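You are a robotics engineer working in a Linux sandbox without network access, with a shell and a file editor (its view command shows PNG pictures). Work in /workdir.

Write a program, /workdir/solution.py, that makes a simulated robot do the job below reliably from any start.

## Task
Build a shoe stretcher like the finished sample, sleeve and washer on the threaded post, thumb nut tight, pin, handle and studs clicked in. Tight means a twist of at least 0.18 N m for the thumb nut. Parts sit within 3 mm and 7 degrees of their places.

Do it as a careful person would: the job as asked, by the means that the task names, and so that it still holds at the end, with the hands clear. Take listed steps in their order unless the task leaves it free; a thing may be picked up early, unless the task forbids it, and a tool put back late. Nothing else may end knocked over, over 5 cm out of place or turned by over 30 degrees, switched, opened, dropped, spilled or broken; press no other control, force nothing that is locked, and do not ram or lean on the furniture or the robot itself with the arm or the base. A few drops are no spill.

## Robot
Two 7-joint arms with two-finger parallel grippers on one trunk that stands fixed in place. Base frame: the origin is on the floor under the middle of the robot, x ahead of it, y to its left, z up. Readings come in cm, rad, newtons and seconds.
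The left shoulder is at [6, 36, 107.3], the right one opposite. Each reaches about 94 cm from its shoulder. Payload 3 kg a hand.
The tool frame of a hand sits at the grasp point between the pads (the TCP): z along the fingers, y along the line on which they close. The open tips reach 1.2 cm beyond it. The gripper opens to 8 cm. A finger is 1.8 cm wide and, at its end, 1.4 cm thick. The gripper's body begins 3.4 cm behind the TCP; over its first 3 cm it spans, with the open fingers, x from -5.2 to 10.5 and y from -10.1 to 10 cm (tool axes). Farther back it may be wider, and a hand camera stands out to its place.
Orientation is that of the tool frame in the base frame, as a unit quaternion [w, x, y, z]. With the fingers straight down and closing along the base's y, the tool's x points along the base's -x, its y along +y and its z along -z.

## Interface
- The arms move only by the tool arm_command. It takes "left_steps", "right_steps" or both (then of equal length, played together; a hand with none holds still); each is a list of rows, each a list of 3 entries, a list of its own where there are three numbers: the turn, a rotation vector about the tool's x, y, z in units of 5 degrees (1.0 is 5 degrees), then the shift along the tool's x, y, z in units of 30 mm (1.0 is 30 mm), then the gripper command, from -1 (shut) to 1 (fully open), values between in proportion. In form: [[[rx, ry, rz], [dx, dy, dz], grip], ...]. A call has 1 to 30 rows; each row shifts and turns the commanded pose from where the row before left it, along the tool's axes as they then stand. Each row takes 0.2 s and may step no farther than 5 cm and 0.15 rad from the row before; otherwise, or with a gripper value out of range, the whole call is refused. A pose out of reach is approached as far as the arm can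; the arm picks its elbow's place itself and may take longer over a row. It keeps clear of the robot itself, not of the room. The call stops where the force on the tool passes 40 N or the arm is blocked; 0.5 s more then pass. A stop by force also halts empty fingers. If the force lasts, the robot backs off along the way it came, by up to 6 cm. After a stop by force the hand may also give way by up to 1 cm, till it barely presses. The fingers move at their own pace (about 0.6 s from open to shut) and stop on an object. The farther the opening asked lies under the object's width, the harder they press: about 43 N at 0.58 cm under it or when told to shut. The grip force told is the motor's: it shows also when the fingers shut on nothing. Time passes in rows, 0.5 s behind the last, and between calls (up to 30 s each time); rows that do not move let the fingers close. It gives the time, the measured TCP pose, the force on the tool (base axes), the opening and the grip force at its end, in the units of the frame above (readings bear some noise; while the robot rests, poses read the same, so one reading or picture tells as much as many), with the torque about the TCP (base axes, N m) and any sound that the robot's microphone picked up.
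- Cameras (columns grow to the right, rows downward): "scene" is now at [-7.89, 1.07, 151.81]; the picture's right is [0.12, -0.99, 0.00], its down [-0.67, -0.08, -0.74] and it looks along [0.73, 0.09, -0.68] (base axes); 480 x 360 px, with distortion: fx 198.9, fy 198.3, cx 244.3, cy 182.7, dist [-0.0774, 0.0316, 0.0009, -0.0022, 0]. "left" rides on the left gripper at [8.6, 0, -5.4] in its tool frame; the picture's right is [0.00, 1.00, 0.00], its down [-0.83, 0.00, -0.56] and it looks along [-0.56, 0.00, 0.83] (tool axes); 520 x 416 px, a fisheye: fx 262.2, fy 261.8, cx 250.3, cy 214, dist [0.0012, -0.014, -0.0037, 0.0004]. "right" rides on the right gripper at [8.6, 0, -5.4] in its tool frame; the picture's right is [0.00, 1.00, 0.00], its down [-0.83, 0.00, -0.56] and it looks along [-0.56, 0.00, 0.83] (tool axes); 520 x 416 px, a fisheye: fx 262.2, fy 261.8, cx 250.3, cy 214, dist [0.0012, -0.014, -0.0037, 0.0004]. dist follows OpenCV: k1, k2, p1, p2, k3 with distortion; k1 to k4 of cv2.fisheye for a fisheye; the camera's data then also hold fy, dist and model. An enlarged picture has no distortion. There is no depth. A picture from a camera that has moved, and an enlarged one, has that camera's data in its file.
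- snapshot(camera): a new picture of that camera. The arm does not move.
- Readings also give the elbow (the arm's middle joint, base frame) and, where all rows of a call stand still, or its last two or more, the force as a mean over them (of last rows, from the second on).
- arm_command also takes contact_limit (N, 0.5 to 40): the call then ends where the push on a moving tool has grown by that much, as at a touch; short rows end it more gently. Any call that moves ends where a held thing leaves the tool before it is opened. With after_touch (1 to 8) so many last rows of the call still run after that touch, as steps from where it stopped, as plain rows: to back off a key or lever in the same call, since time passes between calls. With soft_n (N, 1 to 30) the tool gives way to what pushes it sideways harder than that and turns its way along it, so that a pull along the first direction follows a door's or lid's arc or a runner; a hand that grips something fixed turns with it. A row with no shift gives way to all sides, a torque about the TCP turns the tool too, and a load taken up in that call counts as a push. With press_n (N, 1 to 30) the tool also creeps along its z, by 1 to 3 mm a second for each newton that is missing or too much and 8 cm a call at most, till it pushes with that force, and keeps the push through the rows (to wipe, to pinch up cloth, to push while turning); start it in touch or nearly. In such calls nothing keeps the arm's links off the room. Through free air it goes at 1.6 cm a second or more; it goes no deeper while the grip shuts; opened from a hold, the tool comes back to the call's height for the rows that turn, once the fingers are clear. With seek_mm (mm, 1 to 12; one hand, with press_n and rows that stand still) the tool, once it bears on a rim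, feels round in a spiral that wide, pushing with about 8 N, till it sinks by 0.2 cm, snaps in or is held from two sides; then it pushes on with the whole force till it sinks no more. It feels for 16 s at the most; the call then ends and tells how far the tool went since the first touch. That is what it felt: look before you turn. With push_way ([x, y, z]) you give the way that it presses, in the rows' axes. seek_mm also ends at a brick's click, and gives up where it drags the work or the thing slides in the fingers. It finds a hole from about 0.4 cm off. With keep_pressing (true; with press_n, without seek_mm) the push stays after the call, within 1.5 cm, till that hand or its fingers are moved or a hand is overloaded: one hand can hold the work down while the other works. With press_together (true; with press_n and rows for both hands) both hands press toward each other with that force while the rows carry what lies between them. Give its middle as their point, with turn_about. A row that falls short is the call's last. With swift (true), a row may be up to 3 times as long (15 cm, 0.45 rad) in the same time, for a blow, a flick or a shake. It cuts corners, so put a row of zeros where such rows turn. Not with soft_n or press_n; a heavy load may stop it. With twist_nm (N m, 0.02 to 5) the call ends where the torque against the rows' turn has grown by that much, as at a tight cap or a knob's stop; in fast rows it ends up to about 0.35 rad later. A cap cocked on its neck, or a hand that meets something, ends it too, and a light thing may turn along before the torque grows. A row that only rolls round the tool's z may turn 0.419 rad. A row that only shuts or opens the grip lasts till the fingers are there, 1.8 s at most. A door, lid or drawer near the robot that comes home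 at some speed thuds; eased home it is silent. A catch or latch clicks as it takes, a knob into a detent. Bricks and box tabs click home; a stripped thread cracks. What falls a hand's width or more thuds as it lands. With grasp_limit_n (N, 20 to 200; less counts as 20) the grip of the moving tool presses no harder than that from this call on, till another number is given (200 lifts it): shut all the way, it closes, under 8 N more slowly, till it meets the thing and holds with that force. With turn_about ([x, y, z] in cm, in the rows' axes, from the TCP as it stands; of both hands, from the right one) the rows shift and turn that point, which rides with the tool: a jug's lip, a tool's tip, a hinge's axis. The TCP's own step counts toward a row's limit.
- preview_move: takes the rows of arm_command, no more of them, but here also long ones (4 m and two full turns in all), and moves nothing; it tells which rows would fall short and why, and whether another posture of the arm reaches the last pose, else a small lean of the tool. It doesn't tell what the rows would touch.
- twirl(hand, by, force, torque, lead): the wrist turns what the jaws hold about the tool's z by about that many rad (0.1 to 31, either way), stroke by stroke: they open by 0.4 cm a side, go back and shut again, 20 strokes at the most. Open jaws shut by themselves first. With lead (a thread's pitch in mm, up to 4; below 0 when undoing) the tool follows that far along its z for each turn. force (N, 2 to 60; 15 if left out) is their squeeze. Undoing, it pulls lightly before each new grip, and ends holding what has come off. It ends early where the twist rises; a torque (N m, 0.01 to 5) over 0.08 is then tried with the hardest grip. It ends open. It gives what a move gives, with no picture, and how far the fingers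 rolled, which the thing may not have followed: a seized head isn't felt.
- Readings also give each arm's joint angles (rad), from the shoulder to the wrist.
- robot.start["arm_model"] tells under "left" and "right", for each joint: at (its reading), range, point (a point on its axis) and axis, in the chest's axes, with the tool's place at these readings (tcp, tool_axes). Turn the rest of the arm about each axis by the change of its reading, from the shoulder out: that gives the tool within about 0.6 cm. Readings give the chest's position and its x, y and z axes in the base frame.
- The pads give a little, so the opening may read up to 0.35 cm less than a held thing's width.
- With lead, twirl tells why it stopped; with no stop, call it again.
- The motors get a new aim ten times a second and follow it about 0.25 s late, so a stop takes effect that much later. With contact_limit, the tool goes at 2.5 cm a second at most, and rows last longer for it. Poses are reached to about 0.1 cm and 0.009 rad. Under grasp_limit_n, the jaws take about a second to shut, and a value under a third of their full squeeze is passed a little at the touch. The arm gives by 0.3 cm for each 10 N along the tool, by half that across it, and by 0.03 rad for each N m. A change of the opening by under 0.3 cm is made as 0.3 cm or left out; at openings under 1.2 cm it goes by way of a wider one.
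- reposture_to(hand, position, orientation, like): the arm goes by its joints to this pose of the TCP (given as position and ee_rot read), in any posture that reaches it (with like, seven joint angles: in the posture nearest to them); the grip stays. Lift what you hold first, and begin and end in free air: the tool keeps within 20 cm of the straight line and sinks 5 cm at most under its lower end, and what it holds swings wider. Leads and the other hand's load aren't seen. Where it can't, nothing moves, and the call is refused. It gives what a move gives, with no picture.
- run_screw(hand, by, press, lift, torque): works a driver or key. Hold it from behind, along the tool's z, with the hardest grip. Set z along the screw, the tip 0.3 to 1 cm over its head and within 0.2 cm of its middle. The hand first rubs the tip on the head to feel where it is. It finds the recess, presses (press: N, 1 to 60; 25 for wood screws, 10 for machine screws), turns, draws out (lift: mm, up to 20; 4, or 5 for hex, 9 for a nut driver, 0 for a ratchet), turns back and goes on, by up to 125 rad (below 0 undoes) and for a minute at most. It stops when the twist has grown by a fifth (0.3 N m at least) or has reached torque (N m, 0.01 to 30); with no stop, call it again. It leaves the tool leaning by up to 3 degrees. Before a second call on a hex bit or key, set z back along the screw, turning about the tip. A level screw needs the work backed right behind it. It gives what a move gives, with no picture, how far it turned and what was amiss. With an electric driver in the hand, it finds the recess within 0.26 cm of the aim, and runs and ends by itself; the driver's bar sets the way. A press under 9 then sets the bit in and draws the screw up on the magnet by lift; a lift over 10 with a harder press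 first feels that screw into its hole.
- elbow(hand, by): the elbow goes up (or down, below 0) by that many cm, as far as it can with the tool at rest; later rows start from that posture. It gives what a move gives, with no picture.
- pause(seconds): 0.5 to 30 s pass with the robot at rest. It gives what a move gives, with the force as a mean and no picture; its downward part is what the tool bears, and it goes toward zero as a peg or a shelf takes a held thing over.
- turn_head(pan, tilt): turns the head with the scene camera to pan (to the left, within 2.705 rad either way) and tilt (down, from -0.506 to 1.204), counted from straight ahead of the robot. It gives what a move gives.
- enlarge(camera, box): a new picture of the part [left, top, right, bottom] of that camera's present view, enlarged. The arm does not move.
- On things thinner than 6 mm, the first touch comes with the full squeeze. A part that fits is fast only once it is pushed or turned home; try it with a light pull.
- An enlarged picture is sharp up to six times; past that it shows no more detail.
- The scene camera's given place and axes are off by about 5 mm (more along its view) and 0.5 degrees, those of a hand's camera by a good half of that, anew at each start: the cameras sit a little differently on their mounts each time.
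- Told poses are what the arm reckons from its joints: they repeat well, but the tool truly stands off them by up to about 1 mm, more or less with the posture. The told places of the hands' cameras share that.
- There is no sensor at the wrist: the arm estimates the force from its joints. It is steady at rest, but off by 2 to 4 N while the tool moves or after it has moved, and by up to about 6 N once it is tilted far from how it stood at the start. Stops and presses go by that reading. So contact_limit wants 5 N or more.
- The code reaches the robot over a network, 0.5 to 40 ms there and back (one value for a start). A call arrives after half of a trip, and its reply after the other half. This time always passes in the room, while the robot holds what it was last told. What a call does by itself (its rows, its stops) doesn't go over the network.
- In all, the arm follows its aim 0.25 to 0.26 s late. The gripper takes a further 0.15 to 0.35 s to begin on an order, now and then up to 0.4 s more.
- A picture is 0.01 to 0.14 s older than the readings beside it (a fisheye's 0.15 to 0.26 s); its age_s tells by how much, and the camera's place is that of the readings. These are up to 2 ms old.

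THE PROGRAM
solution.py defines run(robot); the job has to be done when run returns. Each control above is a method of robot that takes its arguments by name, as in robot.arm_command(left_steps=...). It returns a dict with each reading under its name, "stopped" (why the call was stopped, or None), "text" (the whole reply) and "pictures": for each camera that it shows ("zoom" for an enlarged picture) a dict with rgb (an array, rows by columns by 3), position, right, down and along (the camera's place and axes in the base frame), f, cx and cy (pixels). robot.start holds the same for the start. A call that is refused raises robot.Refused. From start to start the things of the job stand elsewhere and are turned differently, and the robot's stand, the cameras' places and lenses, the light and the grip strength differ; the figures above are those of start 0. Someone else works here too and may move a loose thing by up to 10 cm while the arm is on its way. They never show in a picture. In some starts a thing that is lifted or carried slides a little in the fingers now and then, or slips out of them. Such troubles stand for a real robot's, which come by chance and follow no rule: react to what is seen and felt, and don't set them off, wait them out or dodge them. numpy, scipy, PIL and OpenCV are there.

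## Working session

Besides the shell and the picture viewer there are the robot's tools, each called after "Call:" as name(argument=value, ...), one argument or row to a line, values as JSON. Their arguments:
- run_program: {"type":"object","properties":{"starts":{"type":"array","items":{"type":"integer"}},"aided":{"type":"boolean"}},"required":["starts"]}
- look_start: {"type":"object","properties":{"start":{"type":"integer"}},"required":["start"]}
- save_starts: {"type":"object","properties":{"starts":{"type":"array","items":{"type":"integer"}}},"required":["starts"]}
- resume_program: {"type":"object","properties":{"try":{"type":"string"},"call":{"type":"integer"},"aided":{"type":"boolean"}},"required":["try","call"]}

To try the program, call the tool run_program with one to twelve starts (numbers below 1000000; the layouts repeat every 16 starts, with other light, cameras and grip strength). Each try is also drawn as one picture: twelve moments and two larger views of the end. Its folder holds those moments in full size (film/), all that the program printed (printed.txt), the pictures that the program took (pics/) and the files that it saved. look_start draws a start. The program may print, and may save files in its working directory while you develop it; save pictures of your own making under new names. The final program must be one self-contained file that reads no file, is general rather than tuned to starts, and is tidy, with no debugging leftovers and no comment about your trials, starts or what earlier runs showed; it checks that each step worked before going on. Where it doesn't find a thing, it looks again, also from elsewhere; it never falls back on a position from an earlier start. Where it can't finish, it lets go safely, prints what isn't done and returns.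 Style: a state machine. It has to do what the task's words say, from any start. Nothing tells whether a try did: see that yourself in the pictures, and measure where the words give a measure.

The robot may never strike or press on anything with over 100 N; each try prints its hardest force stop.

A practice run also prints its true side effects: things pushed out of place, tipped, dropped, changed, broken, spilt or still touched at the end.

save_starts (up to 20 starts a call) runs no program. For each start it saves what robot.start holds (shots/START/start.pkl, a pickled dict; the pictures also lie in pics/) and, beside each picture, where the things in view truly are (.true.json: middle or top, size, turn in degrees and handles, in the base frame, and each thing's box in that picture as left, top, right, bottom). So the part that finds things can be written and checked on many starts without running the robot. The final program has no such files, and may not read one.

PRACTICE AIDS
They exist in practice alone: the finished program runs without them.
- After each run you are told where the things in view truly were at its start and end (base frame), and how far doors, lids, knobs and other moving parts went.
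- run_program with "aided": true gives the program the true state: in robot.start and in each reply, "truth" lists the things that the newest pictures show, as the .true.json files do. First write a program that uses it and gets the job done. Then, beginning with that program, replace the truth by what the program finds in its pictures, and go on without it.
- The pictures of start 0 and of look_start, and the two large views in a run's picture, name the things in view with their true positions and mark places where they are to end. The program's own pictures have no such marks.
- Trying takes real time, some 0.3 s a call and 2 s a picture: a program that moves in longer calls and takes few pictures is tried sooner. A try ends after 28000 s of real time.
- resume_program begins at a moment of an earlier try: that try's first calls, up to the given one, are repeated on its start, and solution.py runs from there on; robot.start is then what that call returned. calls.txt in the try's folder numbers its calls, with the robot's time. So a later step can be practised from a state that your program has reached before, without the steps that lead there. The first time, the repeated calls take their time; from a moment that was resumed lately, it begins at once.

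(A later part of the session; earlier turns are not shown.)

```bash
cd /workdir && cat src/32_search.py src/35_chain.py src/40_arm.py src/50_bench.py
```

```text
# ---------------------------------------------------------------- search by colour

CELL, LAYER, LAYERS = 0.25, 0.5, 12


def colour_maps(picture):
    """For each material, how well every pixel of a whole picture suits it."""
    rgb = cv2.GaussianBlur(picture.rgb, (0, 0), 0.7)
    width, height = picture.size
    palm = np.median(rgb[-10:, width // 3:-width // 3], axis=(0, 1))
    r, g, b = np.moveaxis(np.where(rgb > 250, rgb, rgb * palm.mean() / palm) + 4, 2, 0)
    table = np.percentile(g[20:height // 2, width // 5:-width // 5], 40)

    def over(value, low, high):
        return np.clip((value - low) / (high - low), 0, 1)

    hue = (g - b) / np.maximum(r - b, 1)
    warm = over(1 - b / r, 0.12, 0.24) * over(hue, 0.33, 0.45) * over(r / table, 0.8, 1.2)
    red = over(1 - g / r, 0.35, 0.48) * over(hue, 0.33, 0.2)
    blue = over(1 - r / b, 0.2, 0.32)
    grey = over(np.abs(r - b) / np.maximum(r, b), 0.26, 0.14)
    return np.stack([warm, warm, red, blue, grey * over(g / table, 1.35, 1.9),
                     grey * over(g / table, 2.4, 1.7)], 2).astype(np.float32)


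@functools.lru_cache(maxsize=None)
def top_view(kind, rest):
    """Points on the upper side of a resting thing with their materials and weights,
    and points round it with the material that should not show there."""
    corners = apply(kind.rests[rest], kind.shape.corners)
    low, high = corners.min(0), corners.max(0)
    grid = np.stack(np.meshgrid(np.arange(low[0] - 0.9, high[0] + 1, 0.2),
                                np.arange(low[1] - 0.9, high[1] + 1, 0.2),
                                np.arange(high[2], low[2] - 0.1, -0.1), indexing="ij"), 3)
    solid = kind.shape.probe(apply(inverse(kind.rests[rest]), grid.reshape(-1, 3)), 0.04)
    solid = solid.reshape(grid.shape[:3])
    first = (*np.indices(solid.shape[:2]), (solid >= 0).argmax(2))
    filled = solid[first] >= 0
    points, materials = grid[first][filled], solid[first][filled]
    away = cv2.distanceTransform(np.uint8(~filled), cv2.DIST_L2, 3)
    random = np.random.default_rng(0)
    ring = random.permutation(grid[first][(away > 2.2) & (away < 3.3)])[:40]
    nearest = np.linalg.norm(ring[:, None, :2] - points[:, :2], axis=2).argmin(1)
    ring[:, 2] = points[nearest, 2]
    rarity = np.bincount(materials)[materials] ** -0.5
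    chosen = random.choice(len(points), 70, p=rarity / rarity.sum())
    return points[chosen], materials[chosen], ring, materials[nearest]


class Overview:
    """The colours of whole pictures, laid out over the table in layers of height."""

    def __init__(self, pictures):
        eyes = np.array([picture.camera[:2, 3] for picture in pictures])
        self.origin = eyes.min(0) - (22, 40)
        xs, ys = (np.arange(a, b, CELL) for a, b in zip(self.origin, eyes.max(0) + (46, 40)))
        grid = np.stack(np.meshgrid(xs, ys, [TABLE], indexing="ij"), 3)[:, :, 0]
        self.layers = np.zeros((LAYERS, len(xs), len(ys), BLACK + 1), np.float32)
        total = np.full(self.layers.shape[:3], 1e-9, np.float32)
        for picture in pictures:
            colours, open_view = colour_maps(picture), self.open_view(picture)
            for k in range(LAYERS):
                points = grid + Z * k * LAYER
                pixels = picture.project(points)
                weight = (30 / np.linalg.norm(points - picture.camera[:3, 3], axis=2)) ** 8
                weight *= sample(open_view, pixels) * picture.holds(pixels, 0)
                for half in (slice(0, 3), slice(3, 6)):
                    self.layers[k, ..., half] += weight[..., None] * sample(colours[..., half], pixels)
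                total[k] += weight
        self.layers /= total[..., None]

    @staticmethod
    def open_view(picture):
        """The pixels inside the lens's circle that the hand does not cover."""
        mask = np.zeros(picture.rgb.shape[:2], np.float32)
        cv2.circle(mask, picture.centre.astype(int).tolist(), int(picture.focal[0]), 1, -1)
        for shape, T in picture.hand:
            cv2.fillConvexPoly(mask, cv2.convexHull(
                picture.project(apply(T, shape.points)).astype(np.int32)), 0)
        return mask

    def look_up(self, cells, points, materials):
        """The layers' values at points that are counted from each of the cells."""
        steps = np.round(points / (CELL, CELL, LAYER)).astype(int)
        strides = np.array(self.layers.strides) // self.layers.itemsize
        offsets = steps[:, :2] @ strides[1:3] + np.clip(steps[:, 2], 0, LAYERS - 1) * strides[0]
        return self.layers.take((cells @ strides[1:3])[:, None] + offsets + materials, mode="clip")

    def rate(self, kind, rest, cells, move):
        """How well the colours suit a thing that is moved so from each of the cells."""
        points, materials, ring, ring_materials = top_view(kind, rest)
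        ring = apply(move, ring)
        around = np.minimum(self.look_up(cells, ring, ring_materials),
                            self.look_up(cells, ring * (1, 1, 0), ring_materials))
        return self.look_up(cells, apply(move, points), materials).mean(1) - 0.7 * around.mean(1)

    def candidates(self, kind, vacant, count):
        """The likeliest poses of a thing, each with its rating; vacant tells at
        which points it may be."""
        found = []
        for rest, resting in enumerate(kind.rests):
            points, materials, _, _ = top_view(kind, rest)
            main = np.bincount(materials[materials != BLACK]).argmax()
            own = points[materials == main]
            anchor = own[np.linalg.norm(own - own.mean(0), axis=1).argmin()]
            stride = 1 if kind.shape.radius < 3 else 2
            layer = self.layers[round(anchor[2] / LAYER), ::stride, ::stride, main]
            cells = np.argwhere(layer > 0.4) * stride
            places = np.column_stack([self.origin + cells * CELL, np.full(len(cells), TABLE)])
            free = vacant(places + Z * (anchor[2] - 0.05))
            cells, places = cells[free], places[free]
            period = 2 * np.pi / (kind.turns if resting[2, 2] > 0.99 else 1)
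            for yaw in np.arange(0, period, min(0.6 / kind.shape.radius, 0.27)):
                move = turn(Z * yaw) @ pose(-anchor * (1, 1, 0))
                rating = self.rate(kind, rest, cells, move)
                found += [(rating[k], pose(places[k]) @ move @ resting)
                          for k in np.argsort(-rating)[:60] if rating[k] > 0.4]
        found.sort(key=lambda entry: -entry[0])
        reach = 0.5 * min(kind.shape.radius, 4)
        marks = [np.hstack([apply(T, kind.shape.middle), reach * T[:3, 2],
                            reach * (kind.turns < 3) * T[:3, 0]]) for _, T in found]
        return [found[k] for k in distinct(np.arange(len(found)), np.array(marks), 1.1, count)]


# ---------------------------------------------------------------- kinematics


class Chain:
    """The joints of one arm. Every method takes many postures or poses at once."""

    EASY = np.array([0.0, 0.2, 0.0, 2.0, 0.0, 1.2, -0.8])
    STIFFNESS = np.array([0.5, 0.2, 1.0, 0.2, 0.4, 0.6, 0.05])

    def __init__(self, model, chest):
        self.rest = np.array(model["at"])
        self.low, self.high = np.array(model["range"]).T
        self.low[[3, 5]] = 0.5, 0.1  # the elbow and the wrist lose their way when stretched
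        self.points = apply(chest, model["point"])
        self.axes = unit(np.array(model["axis"]) @ chest[:3, :3].T)
        self.tool = chest @ pose(model["tcp"], np.transpose(model["tool_axes"]))
        self.shoulder = self.points[0]

    def forward(self, postures):
        """The tool's poses, and the points and axes of the joints."""
        T, points, axes = np.tile(np.eye(4), (len(postures), 1, 1)), [], []
        for point, axis, angles in zip(self.points, self.axes, (postures - self.rest).T):
            points.append(T[:, :3, :3] @ point + T[:, :3, 3])
            axes.append(T[:, :3, :3] @ axis)
            K = np.zeros((4, 4))
            K[:3, :3], K[:3, 3] = np.cross(np.eye(3), axis), np.cross(point, axis)
            angles = angles[:, None, None]
            T = T @ (np.eye(4) + np.sin(angles) * K + (1 - np.cos(angles)) * (K @ K))
        return T @ self.tool, np.stack(points, 1), np.stack(axes, 1)

    def seeds(self, targets):
        """Elbow-up postures that point the arm at the targets, with the hand rolled to suit."""
        wrists = targets[:, :3, 3] - 21 * targets[:, :3, 2] - self.shoulder
        bearing = np.arctan2(wrists[:, 1], wrists[:, 0])
        heading = np.arctan2(-targets[:, 1, 0] - targets[:, 0, 1], targets[:, 1, 1] - targets[:, 0, 0])
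        postures = np.tile(self.EASY, (len(targets), 1))
        postures[:, 0] = bearing * self.axes[0, 2]
        postures[:, 6] = 0
        roll = self.forward(postures[:1])[2][0, 6, 2]
        middle = (self.low[6] + self.high[6]) / 2
        postures[:, 6] = middle + wrap((heading - bearing) * np.sign(roll) - middle)
        return postures

    def solve(self, targets, postures=None):
        """Postures for the targets, and the angle that each leaves to the nearest
        joint limit; it is below zero where the target is out of reach."""
        targets = np.asarray(targets)
        postures = self.seeds(targets) if postures is None else np.array(postures)
        for pull in np.repeat((0.5, 0.0), (12, 4)):
            tools, points, axes = self.forward(postures)
            spin = Rotation.from_matrix(targets[:, :3, :3] @ tools[:, :3, :3].transpose(0, 2, 1))
            miss = np.hstack([(targets - tools)[:, :3, 3] / 30, spin.as_rotvec()])
            Jt = np.concatenate([np.cross(axes, tools[:, None, :3, 3] - points) / 30, axes], 2)
            J = Jt.transpose(0, 2, 1)
            inside = np.clip(postures, self.low + 0.4, self.high - 0.4)
            wish = pull * (self.STIFFNESS * (self.EASY - postures) + 3 * (inside - postures))
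            change = wish + (Jt @ np.linalg.solve(J @ Jt + 1e-3 * np.eye(6),
                                                  miss[..., None] - J @ wish[..., None]))[..., 0]
            change *= 0.5 / np.maximum(np.abs(change).max(1, keepdims=True), 0.5)
            postures = np.clip(postures + change, self.low, self.high)
        ease = np.minimum(postures - self.low, self.high - postures).min(1)
        return postures, np.where(np.linalg.norm(miss, axis=1) < 0.01, ease, -1.0)


# ---------------------------------------------------------------- arms

CAMERA_MOUNT = pose((8.62, 0, -5.4), [[0, -0.82652, -0.5629], [1, 0, 0], [0, -0.5629, 0.82652]])
WIDEST = 8.0
TIP = 1.2

FINGER = Shape([(box((-0.97, 0.97), (-0.1, 1.5), (-0.6, 1.25)), BLACK),
                (np.vstack([box((-1, 1), (0.75, 1.6), (-0.45,)),
                            box((-1.2, 1.2), (1.1, 2.8), (-3.4, -2.0))]), BLACK)])
PALM = Shape([(box((-2.1, 2.1), (-10, 10), (-9, -3.3)), BLACK)])
FINGER_EDGES = np.array([
    [(0.869, 1.428, 1.071), (0.866, 1.443, -0.45)], [(0.868, 0.946, 1.031), (0.886, 0.941, -0.542)],
    [(0.886, 0.941, -0.542), (0.891, 0.1, -0.511)], [(0.871, 1.523, -0.469), (0.941, 1.95, -1.209)],
    [(0.89, 0.803, -0.555), (-0.902, 0.8, -0.558)], [(-0.902, 0.8, -0.558), (-1.008, 1.535, -1.842)],
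    [(-0.902, 0.8, -0.558), (-0.81, 0.04, -0.533)], [(0.723, 0.908, 1.138), (0.662, 0.061, 1.167)]])


class Arm:
    """One arm with its gripper and camera. It keeps the robot's latest readings."""

    def __init__(self, robot, side, readings):
        self.robot, self.side, self.readings = robot, side, readings
        self.mount = CAMERA_MOUNT
        self.opening = WIDEST
        self.sounds = ""

    @property
    def pose(self):
        w, x, y, z = self.readings[self.side + "_ee_rot"]
        return pose(self.readings[self.side + "_position"],
                    Rotation.from_quat([x, y, z, w]).as_matrix())

    @property
    def gap(self):
        return self.readings[self.side + "_finger_gap"]

    @property
    def joints(self):
        return np.array(self.readings[self.side + "_joint angles"])

    @property
    def force(self):
        return np.array(self.readings[self.side + "_wrist_force"])

    @property
    def torque(self):
        return np.array(self.readings[self.side + "_wrist_torque"])

    def call(self, control, **arguments):
        reply = getattr(self.robot, control)(**arguments)
        self.readings.update(reply)
        self.sounds += " ".join(line for line in reply["text"].splitlines() if "click" in line)
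        return reply

    def rows(self, targets, step, spin=0.12):
        """Rows that lead through the target poses in straight lines."""
        rows, here = [], self.pose
        grip = float(np.clip(2 * self.opening / WIDEST - 1, -1, 1))
        for target in targets:
            distance, angle = apart(here, target)
            count = int(np.ceil(max(distance / step, angle / spin, 0.5)))
            for left in range(count, 0, -1):
                there = blend(here, target, 1 / left)
                change = inverse(here) @ there
                rows.append([(np.degrees(rotvec(change)) / 5).tolist(),
                             (change[:3, 3] / 3).tolist(), grip])
                here = there
        return rows

    def move(self, *targets, step=3.0, spin=0.12, **options):
        """Goes through the poses; tells why it stopped short, or None."""
        rows = self.rows(targets, step, spin)
        for first in range(0, len(rows), 30):
            reply = self.call("arm_command", **{self.side + "_steps": rows[first:first + 30]},
                              **options)
            if reply["stopped"]:
                return reply["stopped"]
        return None

    def grip(self, opening, **options):
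        self.opening = opening
        self.move(self.pose, **options)

    def bodies(self, T=None, gap=None):
        """What of the hand may be in its camera's way."""
        T = self.pose if T is None else T
        half = Y * (self.gap if gap is None else gap) / 2
        return [(PALM, T)] + [(FINGER, T @ turn(Z * a) @ pose(half)) for a in (0, np.pi)]

    def picture(self, data):
        """The picture with its camera where the arm's reading and the mount put it."""
        picture = Picture(data)
        picture.tool = pose(self.pose[:3, 3], (picture.camera @ inverse(CAMERA_MOUNT))[:3, :3])
        picture.camera = picture.tool @ self.mount
        picture.hand = self.bodies(picture.tool)
        return picture

    def snapshot(self):
        return self.picture(self.robot.snapshot(camera=self.side)["pictures"][self.side])

    def lens(self):
        return self.snapshot()

    def zoom(self, points, margin=8):
        """An enlarged picture that holds the points."""
        self.lens.camera = self.pose @ self.mount
        size = self.lens.size - 1
        pixels = np.clip(self.lens.project(np.asarray(points)), (50, 0), size - (70, 0))
        side = np.clip(np.ptp(pixels, axis=0).max() + 2 * margin, 80, 300)
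        corner = np.clip((pixels.min(0) + pixels.max(0) - side) / 2, 0, size - side)
        reply = self.robot.enlarge(camera=self.side,
                                   box=[int(v) for v in (*corner, *(corner + side))])
        return self.picture(reply["pictures"]["zoom"])

    def calibrate(self):
        """Finds how the camera sits on its mount from its view of the fingers."""
        sights = []
        for opening, groups in ((WIDEST, ([-1], [1])), (1.6, ([-1, 1],))):
            self.grip(opening)
            for sides in groups:
                lines = np.vstack([(FINGER_EDGES + Y * self.gap / 2) * (1, s, 1) for s in sides])
                picture = self.zoom(apply(self.pose, lines.reshape(-1, 3)), margin=22)
                picture.camera = CAMERA_MOUNT
                fingers = Shape([], [(line, unit(X - Z), BLACK) for line in lines])
                sights.append((picture, [(fingers, np.eye(4))], []))
        fit = Fit(sights, np.eye(4), CAMERA_MOUNT[:3, 3], freedom(0.25, 0.2))
        if fit.support > 0.65:
            self.mount = inverse(fit.pose) @ CAMERA_MOUNT
        note("calibrate", self.side, round(fit.support, 2), self.mount[:3, 3])  #DEV
        return fit.support > 0.65



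# ---------------------------------------------------------------- the bench

class Bench:
    """Where things are, as last seen."""

    def __init__(self):
        self.lying = {}    # poses in the base frame
        self.fitted = {}   # poses in the frame's axes
        self.extent = None

    def place_of(self, name):
        if name in self.fitted:
            return self.lying["frame"] @ self.fitted[name]
        return self.lying[name]

    def group(self, name):
        """A thing with all that goes along with it, in its own axes."""
        along = self.fitted.items() if name == "frame" else ()
        return [(KINDS[name].shape, SAME)] + [(KINDS[part].shape, T) for part, T in along]

    def bodies(self, *but):
        """Shapes and poses of everything but the named things."""
        names = [name for name in self.lying if name not in but]
        if "frame" in names:
            names += [name for name in self.fitted if name not in but]
        backdrop = [(BACKDROP, self.lying["sample"])] if "sample" in names else []
        return [(KINDS[name].shape, self.place_of(name)) for name in names] + backdrop

    def vacant(self, points):
        """Which points lie in front of the sample's line and in no known thing."""
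        free = ~touches(points, self.bodies(), 0.1)
        if "sample" in self.lying:
            free &= apply(inverse(self.lying["sample"]), points)[:, 0] < -0.8
        return free


def touches(points, bodies, margin):
    """Which of the points lie within the margin of one of the bodies."""
    result = np.zeros(len(points), bool)
    for shape, T in bodies:
        result |= shape.probe(apply(inverse(T), points), margin) >= 0
    return result


class Search:
    """Looks for things on the table from where the hands' cameras are now."""

    ORDER = ("sample", "peg block", "frame", "right toe", "left toe", "heel", "bridge",
             "rest block", "right stud", "left stud", "handle", "nut", "sleeve", "pin", "washer")

    def __init__(self, bench, arms):
        self.bench, self.arms = bench, arms
        self.wholes = [arm.snapshot() for arm in arms]
        self.zooms = []

    def overview(self):
        return Overview(self.wholes)

    def pictures_of(self, points):
        """Enlarged pictures of the points from the cameras that see them well."""
        others, worth = self.bench.bodies(), []
        for whole in self.wholes:
            shown = whole.holds(whole.project(points))
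            shown &= ~hidden(points, whole.camera[:3, 3], whole.hand + others)
            worth.append(shown.mean() * whole.scale(points.mean(0)))
        for arm, whole, value in zip(self.arms, self.wholes, worth):
            if value > max(0.85 * max(worth), 0.5):
                inside = points[whole.holds(whole.project(points))]
                size = max(np.ptp(points, axis=0).max(), 4)
                taken = [zoom for owner, zoom in self.zooms
                         if owner is arm and zoom.holds(zoom.project(inside)).mean() > 0.97
                         and zoom.scale(points[0]) * size > 90]
                if not taken:
                    taken = [arm.zoom(inside, margin=14)]
                    self.zooms.append((arm, taken[0]))
                yield taken[0]

    def examine(self, name, guess):
        """Fits a thing near a guess; its merit tells how surely it is there."""
        shape, group = KINDS[name].shape, self.bench.group(name)
        points = np.vstack([apply(guess @ T, part.points[::7]) for part, T in group])
        sights = [(picture, group, picture.hand + self.bench.bodies())
                  for picture in self.pictures_of(points)]
        spin = min(30 / shape.radius, 10)
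        leeway = (freedom((0.4, 0.4, 0.08), (0.3, 0.3, spin)) if guess[2, 2] > 0.99
                  else freedom((0.4, 0.4, 0.15), (5, 5, spin)))
        fit = Fit(sights, guess, apply(guess, shape.middle), leeway)
        sunk = touches(apply(fit.pose, shape.points[::3]), self.bench.bodies(), -0.3).mean()
        fit.merit = fit.support * min(1.0, 0.5 + 1.5 * fit.seen)
        fit.clashes = sunk > 0.05
        return fit

    def find(self, name, last=None):
        """Puts a thing on the bench if it can be seen: where it last was, where it
        is kept, or wherever its colours show."""
        known = self.bench.lying
        guesses = [] if last is None else [last]
        for holder, T in HOMES.get(name, ()):
            if holder in known:
                home, shape = known[holder] @ T, KINDS[name].shape
                top = apply(home, [Z * (shape.high[2] - 0.2)])
                if home[2, 3] > TABLE - 0.5 and not touches(top, self.bench.bodies(holder), 0).any():
                    guesses.append(home)
        best, bar = None, 0.6
        for guess in guesses:
            fit = self.examine(name, guess)
            note("  home", name, "%.2f seen %.2f" % (fit.merit, fit.seen), fit.pose[:3, 3])  #DEV
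            if fit.merit > bar:
                known[name] = fit.pose
                return True
        for rating, guess in self.overview.candidates(KINDS[name], self.bench.vacant, 6):
            if 0.7 + 0.3 * rating > bar:
                fit = self.examine(name, guess)
                note("  try", name, "%.2f %.2f" % (rating, fit.merit), fit.clashes, fit.pose[:3, 3], round(np.degrees(yaw_of(fit.pose))))  #DEV
                if 0.7 * fit.merit + 0.3 * rating > bar and fit.merit > 0.5 and not fit.clashes:
                    best, bar = fit.pose, 0.7 * fit.merit + 0.3 * rating
        if best is not None:
            known[name] = best
        return best is not None
```

```bash
cd /workdir && cat build.py dev/core.py dev/hooks.py dev/t_search.py dev/px.py dev/px2.py dev/px3.py
```

```text
"""build.py final | dev [extra files]"""
import glob,sys,re
src=''.join(open(f).read() for f in sorted(glob.glob('/workdir/src/*.py')))
if sys.argv[1]=='final':
    src=''.join(l for l in src.splitlines(True) if '#DEV' not in l).rstrip()+'\n'
else:
    src+=''.join(open(f).read() for f in sys.argv[2:]+['/workdir/dev/hooks.py'])
compile(src,'solution.py','exec')
open('/workdir/solution.py','w').write(src); print(len(src.splitlines()),'lines')
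import glob,pickle,json,sys,os,time
for _f in sorted(glob.glob('/workdir/src/*.py')): exec(compile(open(_f).read(),_f,'exec'))
def draw(pic,bodies,others=(),im=None,k=1,col=(0,255,0)):
    if im is None: im=cv2.resize(pic.rgb[...,::-1].astype(np.uint8),None,fx=k,fy=k,interpolation=cv2.INTER_CUBIC)
    o=Outline(pic,bodies,others,spacing=4/k)
    for u in o.pixels:
        x,y=np.round((u+0.5)*k-0.5).astype(int); im[y,x]=col
        if k>1: im[y:y+2,x:x+2]=col
    return im
def tile(ims,cols,size,out='/workdir/pics/m.png'):
    ims=[cv2.resize(i,None,fx=size/max(i.shape[:2]),fy=size/max(i.shape[:2]),interpolation=cv2.INTER_AREA) for i in ims]
    H=max(i.shape[0] for i in ims); W=max(i.shape[1] for i in ims)
    M=np.zeros(((len(ims)+cols-1)//cols*H,cols*W,3),np.uint8)
    for i,im in enumerate(ims): M[i//cols*H:i//cols*H+im.shape[0],i%cols*W:i%cols*W+im.shape[1]]=im
    cv2.imwrite(out,M)
np.set_printoptions(precision=3,suppress=True,linewidth=170)
import pickle, time, traceback
np.set_printoptions(precision=2, suppress=True, linewidth=200)
_LOG=[]; _N=[0]; _T=[0]; _LINES=[]
def note(*a):
    _LINES.append('[%d %.0fs] '%(_N[0],_T[0])+' '.join(str(x) for x in a))
def show(name,pic,bodies,others=()):
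    im=pic.rgb[...,::-1].astype(np.uint8).copy()
    if bodies:
        for u in Outline(pic,bodies,others,spacing=4).pixels:
            x,y=np.round(u).astype(int); im[y,x]=(0,255,0)
    cv2.imwrite('o_%03d_%s.png'%(_N[0],name.replace(' ','')),im)
class Spy:
    def __init__(s,r): s.r=r; s.start=r.start; s.Refused=r.Refused; s.truth={}; s.keep(r.start); _LOG.append(('start',{},s.pack(r.start)))
    def keep(s,o):
        for t in o.get('truth',[]): s.truth[t['name']]=t
    def pack(s,o): return dict(o,pictures={c:dict(p,rgb=cv2.imencode('.png',p['rgb'])[1]) for c,p in o.get('pictures',{}).items()})
    def __getattr__(s,n):
        def f(**k):
            _N[0]+=1
            try: o=getattr(s.r,n)(**k)
            except s.Refused as e: note('REFUSED',n,e); _LOG.append((n,k,str(e))); raise
            _LOG.append((n,k,s.pack(o))); s.keep(o); _T[0]=o.get('time',_T[0])
            if n not in('enlarge','snapshot','preview_move'):
                x=[l for l in o['text'].split('\n') if not l.startswith(('time','left_','right_','chest','head')) and 'joints allow' not in l]
                if x: note('  >',n,' | '.join(x))
            return o
        return f
_run=run
def run(robot):
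    t=time.time()
    try: _run(Spy(robot))
    except Exception: note(traceback.format_exc()); print(traceback.format_exc())
    note('real %.0f s, cpu %.0f s'%(time.time()-t,time.process_time()))
    open('notes.txt','w').write('\n'.join(_LINES)+'\n'); pickle.dump(_LOG,open('log.pkl','wb')); print(_LINES[-1])
exec(open('/workdir/dev/core.py').read())
V='-v' in sys.argv
def note(*a):
    if V: print(*a)
np.set_printoptions(precision=1)
class FakeArm(Arm):
    def __init__(s,side,v):
        s.side=side; s.v={k:dict(p,rgb=p['rgb'] if p['rgb'].ndim==3 else cv2.imdecode(p['rgb'],1)) for k,p in v.items() if side in k}; s.mount=CAMERA_MOUNT; s.n=0; s.held=[]
        sights=[]
        for k,p in s.v.items():
            if k[0]=='f':
                P=Picture(p); P.camera=CAMERA_MOUNT; lines=np.vstack([(FINGER_EDGES+Y*p['gap']/2)*(1,q,1) for q in(-1,1)])
                sights.append((P,[(Shape([],[(l,unit(X-Z),BLACK) for l in lines]),SAME)],[]))
        F=Fit(sights,SAME,CAMERA_MOUNT[:3,3],freedom(.25,.2)); s.mount=inverse(F.pose)@CAMERA_MOUNT
        t=np.array(s.v['s_'+side]['tcp']); s.T=t if t.shape==(4,4) else pose(t[:3])@DOWN
    pose=property(lambda s:s.T); gap=8.0
    def snapshot(s): return s.picture(s.v['s_'+s.side])
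    def zoom(s,points,margin=8):
        s.n+=1; Zs=[s.picture(p) for k,p in s.v.items() if k[0]=='z']
        z=max(Zs,key=lambda z:z.holds(z.project(points)).mean())
        return z if z.holds(z.project(points)).mean()>.6 else s.snapshot()
ims=[]
for st in [int(a) for a in sys.argv[1:] if a[0]!='-']:
    v=pickle.load(open('/workdir/runs/008_start%d/views.pkl'%st,'rb')); arms=[FakeArm(k,v) for k in('left','right')]
    t=time.time(); B=Bench(); S=Search(B,arms); miss=[n for n in S.ORDER if not S.find(n)]
    print(st,'missing',miss,'%.0fs'%(time.time()-t))
    for w in S.wholes:
        im=None
        for n,T in B.lying.items(): im=draw(w,[(KINDS[n].shape,T)],B.bodies(n)[:-1],im,2)
        ims.append(im[:600])
tile(ims,2,1000)
r_=np.radians
SEAT={'sleeve':pose((0,0,.3)),'left toe':pose((0,0,.3)),'right toe':pose((0,0,.3)),'bridge':pose((0,0,3.1)),'washer':pose((0,0,3.45)),'nut':pose((0,0,3.7)),
'heel':pose((0,PIN_Y,0)),'pin':pose((0,PIN_Y,4)),'handle':pose((0,HANDLE_Y,4.8)),'stud1':pose((1.7,4.2,3.1)),'stud2':pose((-1.7,4.2,3.1))}
def SH(n): return SHAPES[n.rstrip('12')]
def at(x,y,z,yaw): return flat(x,y,z,r_(yaw))
POSE={'frame':at(45.02,16.25,76,-2.67),'sleeve':at(53.88,22.54,76,0),'left toe':at(42.37,29.33,76,-18.9),'right toe':at(49.96,28.56,76,-13.06),'bridge':at(36.95,-10.35,77.2,-105.5),
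'washer':at(36.17,-3.5,78.9,0),'heel':at(41.53,-27.9,76,21.8),'nut':at(43.04,-17.47,76,49.7),'pin':at(37.14,9.63,78.8,0),'handle':pose((50.62,-13.13,76.8))@turn(r_([86.9,.97,1.09])),'stud1':at(37.78,19.1,78.2,0),'stud2':at(37.48,14.42,78.2,0)}
def fmt(T): return '%s %s'%(T[:3,3],np.degrees(rotvec(T)).round(1))
class PX:
    def __init__(s,robot,done=()):
        rd=dict(robot.start); s.robot=robot; s.L=Arm(robot,'left',rd); s.R=Arm(robot,'right',rd); s.done=list(done)
    def st(s,a,w): note(w,'p',a.pose[:3,3],'F',a.force,'Tq',a.torque,'gap',a.gap,a.readings[a.side+'_finger_force'])
    def go(s,a,T):
        up=lambda P: pose((*P[:2,3],max(P[2,3],88)),P[:3,:3])
        A,B=up(a.pose),up(T); M=pose((A[:3,3]+B[:3,3])/2)@turn(Z*(yaw_of(A@DOWN)+yaw_of(B@DOWN))/2)@DOWN
        a.move(*([A,M,B,T] if apart(A,B)[1]>1.5 else [A,B,T])); a.move(T)
    def park(s,a): s.go(a,pose((36,60 if a.side=='left' else -60,104))@DOWN)
    def asm(s): return [(SHAPES['frame'],np.eye(4))]+[(SH(n),SEAT[n]) for n in s.done]
    def see(s,a,n):
        sh,T=SH(n),POSE[n]; p=a.zoom(apply(T,sh.corners),14)
        F=Fit([(p,[(sh,np.eye(4))],p.hand+[(SHAPES['peg block'],at(36.95,7.7,76,-94))])],T,apply(T,sh.middle),freedom((.3,.3,.07),(.3,.3,4)))
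        note('see',n,'sup %.2f'%F.support,fmt(inverse(T)@F.pose)); POSE[n]=F.pose; show('see_'+n,p,[(sh,F.pose)],p.hand)
    def pick(s,a,n,g,yaw,width,tilt=0,**k):
        def tool(): return pose(apply(POSE[n],g))@turn(Z*(r_(yaw)+yaw_of(POSE[n])))@DOWN@turn(Y*r_(tilt))
        a.opening=min(8,width+1.6); s.go(a,tool()@pose((0,0,-5.5))); s.see(a,n); T=tool()
        a.move(T@pose((0,0,-2.5))); a.move(T@pose((0,0,-.3)),contact_limit=8); a.move(T,contact_limit=8); note('err',fmt(inverse(T)@a.pose)); a.grip(0,**k); s.st(a,'gripped')
        s.H=inverse(a.pose)@POSE[n]; s.n=n; s.g=g; a.move(pose((0,0,6))@a.pose,step=1.5); s.st(a,'lifted'); s.inhand(a)
    def inhand(s,a):
        sh=SH(s.n); p=a.zoom(apply(a.pose@s.H,sh.corners),12); T=p.tool@s.H
        F=Fit([(p,[(sh,np.eye(4))],p.hand)],T,apply(p.tool,(0,0,.7)),freedom((.15,.06,.1),(1,3,1.5),p.tool))
        H=inverse(p.tool)@F.pose; D=pose((0,0,-.7))@H@inverse(s.H)@pose((0,0,.7)); note('inhand',s.n,'sup %.2f seen %.2f'%(F.support,F.seen),'change',fmt(D)); s.H=H; show('hand_'+s.n,p,[(sh,F.pose)],p.hand)
    def frame(s,a,c,held=True,r=3.5):
        T=POSE['frame']; T=flat(*T[:2,3],76,yaw_of(T)); p=a.zoom(apply(T,box((c[0]-r,c[0]+r),(c[1]-r,c[1]+r),(0,4))))
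        oth=p.hand+([(SH(s.n),p.tool@s.H)] if held else [])
        F=Fit([(p,s.asm(),oth)],T,apply(T,c),freedom((.4,.4,.03),(.1,.1,4)))
        note('frame sup %.2f seen %.2f'%(F.support,F.seen),fmt(F.pose)); POSE['frame']=F.pose; show('frame',p,[(b,F.pose@P) for b,P in s.asm()],oth)
    def tool(s,off): return POSE['frame']@pose(off)@SEAT[s.n]@inverse(s.H)
    def spin(s,a,yaw):
        T=s.tool((0,0,0)); SEAT[s.n]=SEAT[s.n]@turn(Z*(r_(yaw)-yaw_of(T@DOWN)))
    def put(s,a,entry,end,side=(0,0,0),lim=10,way=Z,rel=True):
        s.go(a,s.tool(way*entry+Z*1.5+side)); s.inhand(a); s.frame(a,SEAT[s.n][:3,3]+way*entry*(1,1,0))
        a.move(s.tool(way*(entry+.8)))
        for i in range(3):
            T=s.tool(way*(entry+.25)); a.move(T); e=inverse(POSE['frame']@pose(way*(entry+.25))@SEAT[s.n])@a.pose@s.H; note('align',fmt(e))
            if np.linalg.norm(np.cross(e[:3,3],way))<.05: break
        s.st(a,'before'); a.move(s.tool(way*end),step=.3,contact_limit=lim); s.st(a,'down'); note('at',fmt(inverse(POSE['frame']@SEAT[s.n])@a.pose@s.H))
        if rel: s.release(a)
    def release(s,a):
        a.grip(a.gap+.9); a.move(a.pose@pose((0,0,-6)),step=1.5); s.done.append(s.n); s.frame(a,SEAT[s.n][:3,3],False,4.5); s.tr()
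    def tr(s):
        k={'sleeve':'sleeve','left toe':'left toe','right toe':'right toe','pin':'lock pin','stud1':'stud','stud2':'stud'}.get(s.n,s.n)
        note('truth',[(t['centre'],t['yaw'],t['tilt']) for n,t in s.robot.truth.items() if k in n or 'frame' in n])
def feel(a,T,step):
    for i in range(3):
        if not a.move(T,step=step,contact_limit=8): break
        note('stopped at',a.pose[:3,3],'to',T[:3,3])
def nutfit(s,a):
    T=POSE['frame']; p=a.zoom(apply(T,box((-2.5,2.5),(-2.5,2.5),(3,6)))); sh=SHAPES['nut']; best=None
    for y in (0,10,20):
        G=T@flat(0,0,4.0,r_(y)); F=Fit([(p,[(sh,np.eye(4))],p.hand)],G,apply(G,sh.middle),freedom((.03,.03,.3),(.2,.2,5)))
        if best is None or F.support>best.support: best=F
    note('nut sup %.2f'%best.support,fmt(inverse(T)@best.pose)); show('nut',p,[(sh,best.pose)],p.hand)

def go(s,a,T):
    C=Chain(AM5[a.side],pose(a.readings['chest position'],np.transpose(a.readings['chest axes'])))
    up=lambda P: pose((*P[:2,3],max(P[2,3],90)),P[:3,:3])
    a.move(up(a.pose)); A,B=a.pose,up(T); q,e=C.solve([B]); assert e[0]>=0
    k=np.linspace(0,1,7)[1:,None]; W=C.forward(a.joints+k*(q[0]-a.joints))[0]; W[:,:3,3]=A[:3,3]+k*(B-A)[:3,3]
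    a.move(*W[:-1],B,T,step=4,spin=.14); a.move(T); note('go',q[0],a.joints); assert apart(a.pose,T)[0]<.5
PX.go=go
def push(s,a):
    for d in (.3,.1,-.1,-.3,-.5,-.7,-.9):
        a.move(s.tool(Z*d),step=.1); s.st(a,'push %.1f at %s'%(d,(inverse(POSE['frame']@SEAT[s.n])@a.pose@s.H)[:3,3]))
        if a.force[2]>20: break
    a.move(pose((0,0,.03*a.force[2]+.1))@a.pose); s.release(a)
def run(robot):
    s=PX(robot,['sleeve','right toe','left toe','bridge','washer','nut']); L,R=s.L,s.R
    L.mount=pose((8.61,.02,-5.52),CAMERA_MOUNT[:3,:3]); R.mount=pose((8.64,-.19,-5.43),CAMERA_MOUNT[:3,:3])
    POSE['frame']=at(45.93,17.9,76,-1.7); s.n='nut'; R.opening=3.8; N=pose((45.95,17.88,81.45),R.pose[:3,:3])
    POSE['frame']=at(45.85,18.2,76,-2); s.done+=['heel','pin','stud2']
    R.opening=3.5; T=pose((50.6-1.6,-13.13,77.5))@DOWN; s.go(R,pose((0,0,4))@T); feel(R,T,1); R.grip(0); R.move(pose((0,0,1))@T,pose((-3,-5,1))@T,pose((-3,-5,.1))@T); R.grip(3.5); POSE['handle']=pose((-3,-5,0))@POSE['handle']
    for yaw,v,h in [(90,Y*-30,4.5),(90,Y*-45,8),(90,Y*-60,10.5),(0,X*-35,5.5),(0,X*-55,9),(270,Y*50,4),(270,Y*60,5.5),(270,Y*70,7.5),(270,Y*80,9.5),(270,Y*90,12)]:
        T=flat(46,-44,76+h,r_(yaw))@DOWN@turn(r_(v))
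        if Chain(AM5['right'],pose((0,0,107.3))).solve([T,pose((0,0,14-h))@T])[1].min()<0: note('skip',v); continue
        s.go(R,T); R.move(pose((0,0,-5))@T,step=.15,contact_limit=8); note('TOUCH',v,R.pose[2]-(0,0,0,76),R.force)
    R.move(pose((0,0,10))@R.pose)
    n='handle'; tool=lambda: pose(POSE[n][:3,3])@turn(Z*(r_(90)+np.arctan2(POSE[n][1,0],POSE[n][0,0])))@DOWN@turn(Y*r_(-20))@pose((0,0,-.75))
    R.opening=8; s.go(R,pose((0,0,5))@tool()); s.see(R,n); feel(R,tool(),1); R.grip(0); s.st(R,'handle'); assert R.gap>5
    s.H=inverse(R.pose)@POSE[n]; s.n=n; R.move(pose((0,0,6))@R.pose); s.inhand(R)
    if s.tool((0,0,0))[1,2]<0: SEAT[n]=SEAT[n]@turn(Z*np.pi)
    s.go(L,flat(48,28,86,r_(90))@DOWN@turn(Y*r_(50)))
    side=lambda: (L.snapshot(),L.zoom(apply(POSE['frame'],box((-4,4),(-19,-16),(0,7)))),robot.enlarge(camera='scene',box=[210,170,330,290]))
    s.go(R,s.tool((0,-2.5,3))); s.inhand(R); s.frame(R,(0,-15,2)); feel(R,s.tool((0,0,1.6)),.5); side()
    feel(R,s.tool((0,0,.2)),.2); s.st(R,'in %s'%fmt(inverse(POSE['frame']@SEAT[s.n])@R.pose@s.H)); side(); s.tr()
    R.grip(8); R.move(pose((0,0,5))@R.pose); side(); s.tr()
    POSE[n]=POSE['frame']@pose((0,0,.2))@SEAT[n]; T=flat(*POSE[n][:2,3],81.6,yaw_of(POSE['frame']))@DOWN; R.opening=3.5
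    s.go(R,pose((0,0,5))@T); s.see(R,n); feel(R,T,1); R.grip(0); s.H=inverse(R.pose)@POSE[n]
    for f in (8,14,20,26):
        R.move(*[R.pose]*6,press_n=f); s.st(R,'press %d'%f); L.zoom(apply(POSE['frame'],box((-4,4),(-19,10),(0,7)))); s.tr()
    R.move(pose((0,0,.8))@R.pose); s.release(R); s.park(L)
    s.n='nut'; R.opening=3.8; N[:2,3]=POSE['frame'][:2,3]; s.go(R,pose((0,0,4))@N); s.frame(R,(0,0,2),False,4.5); N[:2,3]=POSE['frame'][:2,3]; feel(R,N,1); R.grip(0)
    R.move(*[R.pose]*4,press_n=25)
    for i in range(14):
        R.move(R.pose@turn(Z*r_(3)),spin=.02,press_n=25); s.st(R,'twist')
        if i%2:
            nutfit(s,R); s.tr()
            if robot.truth['stretcher frame']['yaw']<-14: break
def feel(a,T,step):
    for i in range(3):
        if not a.move(T,step=step,contact_limit=8): break
        note('stopped at',a.pose[:3,3],'to',T[:3,3])
def nutfit(s,a):
    T=POSE['frame']; p=a.zoom(apply(T,box((-2.5,2.5),(-2.5,2.5),(3,6)))); sh=SHAPES['nut']; best=None
    for y in (0,10,20):
        G=T@flat(0,0,4.0,r_(y)); F=Fit([(p,[(sh,np.eye(4))],p.hand)],G,apply(G,sh.middle),freedom((.03,.03,.3),(.2,.2,5)))
        if best is None or F.support>best.support: best=F
    note('nut sup %.2f'%best.support,fmt(inverse(T)@best.pose)); show('nut',p,[(sh,best.pose)],p.hand)

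def go(s,a,T):
    C=Chain(AM5[a.side],pose(a.readings['chest position'],np.transpose(a.readings['chest axes'])))
    up=lambda P: pose((*P[:2,3],max(P[2,3],90)),P[:3,:3])
    a.move(up(a.pose)); A,B=a.pose,up(T); q,e=C.solve([B]); assert e[0]>=0
    k=np.linspace(0,1,7)[1:,None]; W=C.forward(a.joints+k*(q[0]-a.joints))[0]; W[:,:3,3]=A[:3,3]+k*(B-A)[:3,3]
    a.move(*W[:-1],B,T,step=4,spin=.14); a.move(T); note('go',q[0],a.joints); assert apart(a.pose,T)[0]<.5
PX.go=go
def push(s,a):
    for d in (.3,.1,-.1,-.3,-.5,-.7,-.9):
        a.move(s.tool(Z*d),step=.1); s.st(a,'push %.1f at %s'%(d,(inverse(POSE['frame']@SEAT[s.n])@a.pose@s.H)[:3,3]))
        if a.force[2]>20: break
    a.move(pose((0,0,.03*a.force[2]+.1))@a.pose); s.release(a)
def run(robot):
    s=PX(robot,['sleeve','right toe','left toe','bridge','washer','nut']); L,R=s.L,s.R
    L.mount=pose((8.61,.02,-5.52),CAMERA_MOUNT[:3,:3]); R.mount=pose((8.64,-.19,-5.43),CAMERA_MOUNT[:3,:3])
    POSE['frame']=at(45.93,17.9,76,-1.7); s.n='nut'; R.opening=3.8; N=pose((45.95,17.88,81.45),R.pose[:3,:3])
    POSE['frame']=at(46.1,18.65,76,-3); s.n='nut'; R.opening=0
    for i in range(12):
        q=[]
        for k in range(6): R.move(R.pose@turn(Z*r_(3)),spin=.06,press_n=25); q.append(R.torque[2])
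        R.zoom(apply(POSE['frame'],box((-3,3),(-5,3),(0,6)))); note(np.array(q),round(np.mean(q),2),[(t['yaw']) for n,t in robot.truth.items() if n in('thumb nut','stretcher frame')])
        if robot.truth['stretcher frame']['yaw']<-10: break
    for i in range(12):
        q=[]
        for k in range(4): R.move(R.pose@turn(Z*r_(-6)),spin=.06,press_n=25); q.append(R.torque[2])
        R.zoom(apply(POSE['frame'],box((-3,3),(-5,3),(0,6)))); note(np.array(q),round(np.mean(q),2),[(t['yaw']) for n,t in robot.truth.items() if n in('thumb nut','stretcher frame')])
        if robot.truth['stretcher frame']['yaw']>10 or R.joints[6]<-3.2: break
```

View /workdir/start0/pics/000_scene.png

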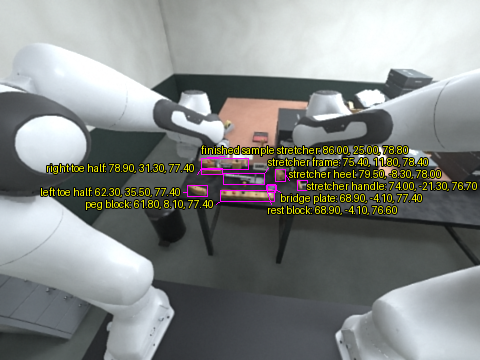

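```bash
cd /workdir && sed -i "s/t=np.array(s.v\['s_'+side\]\['tcp'\]); s.T=.*/s.T=pose(*s.v['s_'+side]['tcp'])/" dev/t_search.py && timeout 550 python3 dev/t_search.py 0 -v 2>&1 | tail -70
```

```text
  try sample 0.56 0.84 False [85.8 29.5 75.9] 0
  try sample 0.46 0.33 False [83.5 29.3 75.9] 11
  try sample 0.45 0.75 False [85.8 29.5 76. ] 0
  try peg block 0.84 0.77 False [61.8  8.1 75.9] 92
  try peg block 0.82 0.84 False [61.8  8.1 76. ] -88
  try peg block 0.79 0.70 False [61.9  5.9 76.2] -88
  try peg block 0.78 0.70 False [61.9  5.5 76.1] 92
  try peg block 0.77 0.71 False [61.7 10.  76.2] 92
  try peg block 0.75 0.57 False [62.1  0.2 76.1] 92
  try frame 0.81 0.82 False [74.9  4.9 75.9] 177
  try frame 0.77 0.83 False [74.9  4.9 75.9] 177
  try frame 0.72 0.50 False [75.   6.6 75.8] 177
  try frame 0.65 0.82 False [74.9  4.9 75.9] 177
  try frame 0.61 0.47 False [75.   7.9 76.1] 177
  try frame 0.52 0.44 False [74.8  1.8 75.9] 177
  try right toe 0.90 0.60 False [64.7 36.7 76. ] 160
  try right toe 0.81 0.38 False [65.8 37.5 76. ] 146
  try right toe 0.80 0.60 False [64.7 36.6 76. ] 160
  try right toe 0.78 0.34 False [80.4 32.8 76. ] 176
  try right toe 0.76 0.33 True [84.8 20.6 76. ] -150
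  try right toe 0.75 0.23 True [78.1 34.7 76. ] -105
  try left toe 0.79 0.52 False [75.  34.7 76. ] -173
  try left toe 0.75 0.58 False [76.5 32.9 76. ] -172
  try left toe 0.73 0.24 True [59.9  2.  76. ] -160
  try left toe 0.73 0.57 False [76.5 32.7 76.1] -172
  try left toe 0.71 0.50 False [76.3 35.3 76. ] -173
  try left toe 0.70 0.48 False [ 77.1 -11.2  76. ] -54
  try heel 0.94 0.87 False [79.5 -8.3 76. ] 117
  try heel 0.88 0.57 False [79.4 -8.3 76.1] -64
  try heel 0.83 0.87 False [79.5 -8.3 76.1] 117
  try heel 0.81 0.36 True [84.4 17.2 76. ] -117
  try heel 0.81 0.51 False [79.4 -8.3 76. ] -76
  try heel 0.80 0.56 False [79.5 -8.3 76. ] -64
  try bridge 0.85 0.84 False [69.2 -3.6 76.1] 74
  try bridge 0.85 0.99 False [68.9 -4.1 77.2] 74
  home rest block 1.00 seen 0.70 [68.9 -4.1 75.9]
  home right stud 1.00 seen 1.00 [61.5 14.9 78.2]
  home left stud 0.96 seen 1.00 [61.3 19.6 78.3]
  home handle 0.33 seen 0.88 [62.8  3.6 81. ]
  try handle 0.85 0.72 False [ 73.2 -19.4  78.2] -163
  try handle 0.81 0.86 False [ 73.7 -19.6  76.7] -170
  try handle 0.80 0.74 False [ 72.9 -19.5  78.1] 176
  try handle 0.74 0.56 False [ 73.4 -19.4  78.1] -7
  try handle 0.72 0.64 False [ 73.7 -19.6  76.8] 10
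  try handle 0.67 0.29 True [77.5 31.4 78.1] -122
  try nut 0.71 0.36 False [77.6 35.9 76. ] 10
  try nut 0.63 0.36 True [83.7 18.4 76. ] 15
  try nut 0.61 0.30 False [69.  10.4 76.1] 15
  try nut 0.61 0.46 True [61.8 -4.7 76. ] 7
  try nut 0.57 0.41 True [78.2 26.9 76. ] 3
  try nut 0.57 0.76 True [ 78.6 -10.   76. ] 20
  try sleeve 0.91 0.38 False [76.3 35.9 76. ] 0
  try sleeve 0.88 0.35 False [83.6 20.6 76. ] -1
  try sleeve 0.87 0.42 True [ 70.8 -19.9  76. ] 0
  try sleeve 0.85 0.45 True [ 75.6 -19.1  76. ] -1
  try sleeve 0.85 0.29 False [82.2 18.3 76. ] 1
  try sleeve 0.84 0.99 False [69.7 10.5 75.9] 2
  home pin 0.91 seen 0.64 [61.7 10.  78.7]
  home washer 0.92 seen 1.00 [62.3 -3.1 78.7]
0 missing ['nut'] 16s
```

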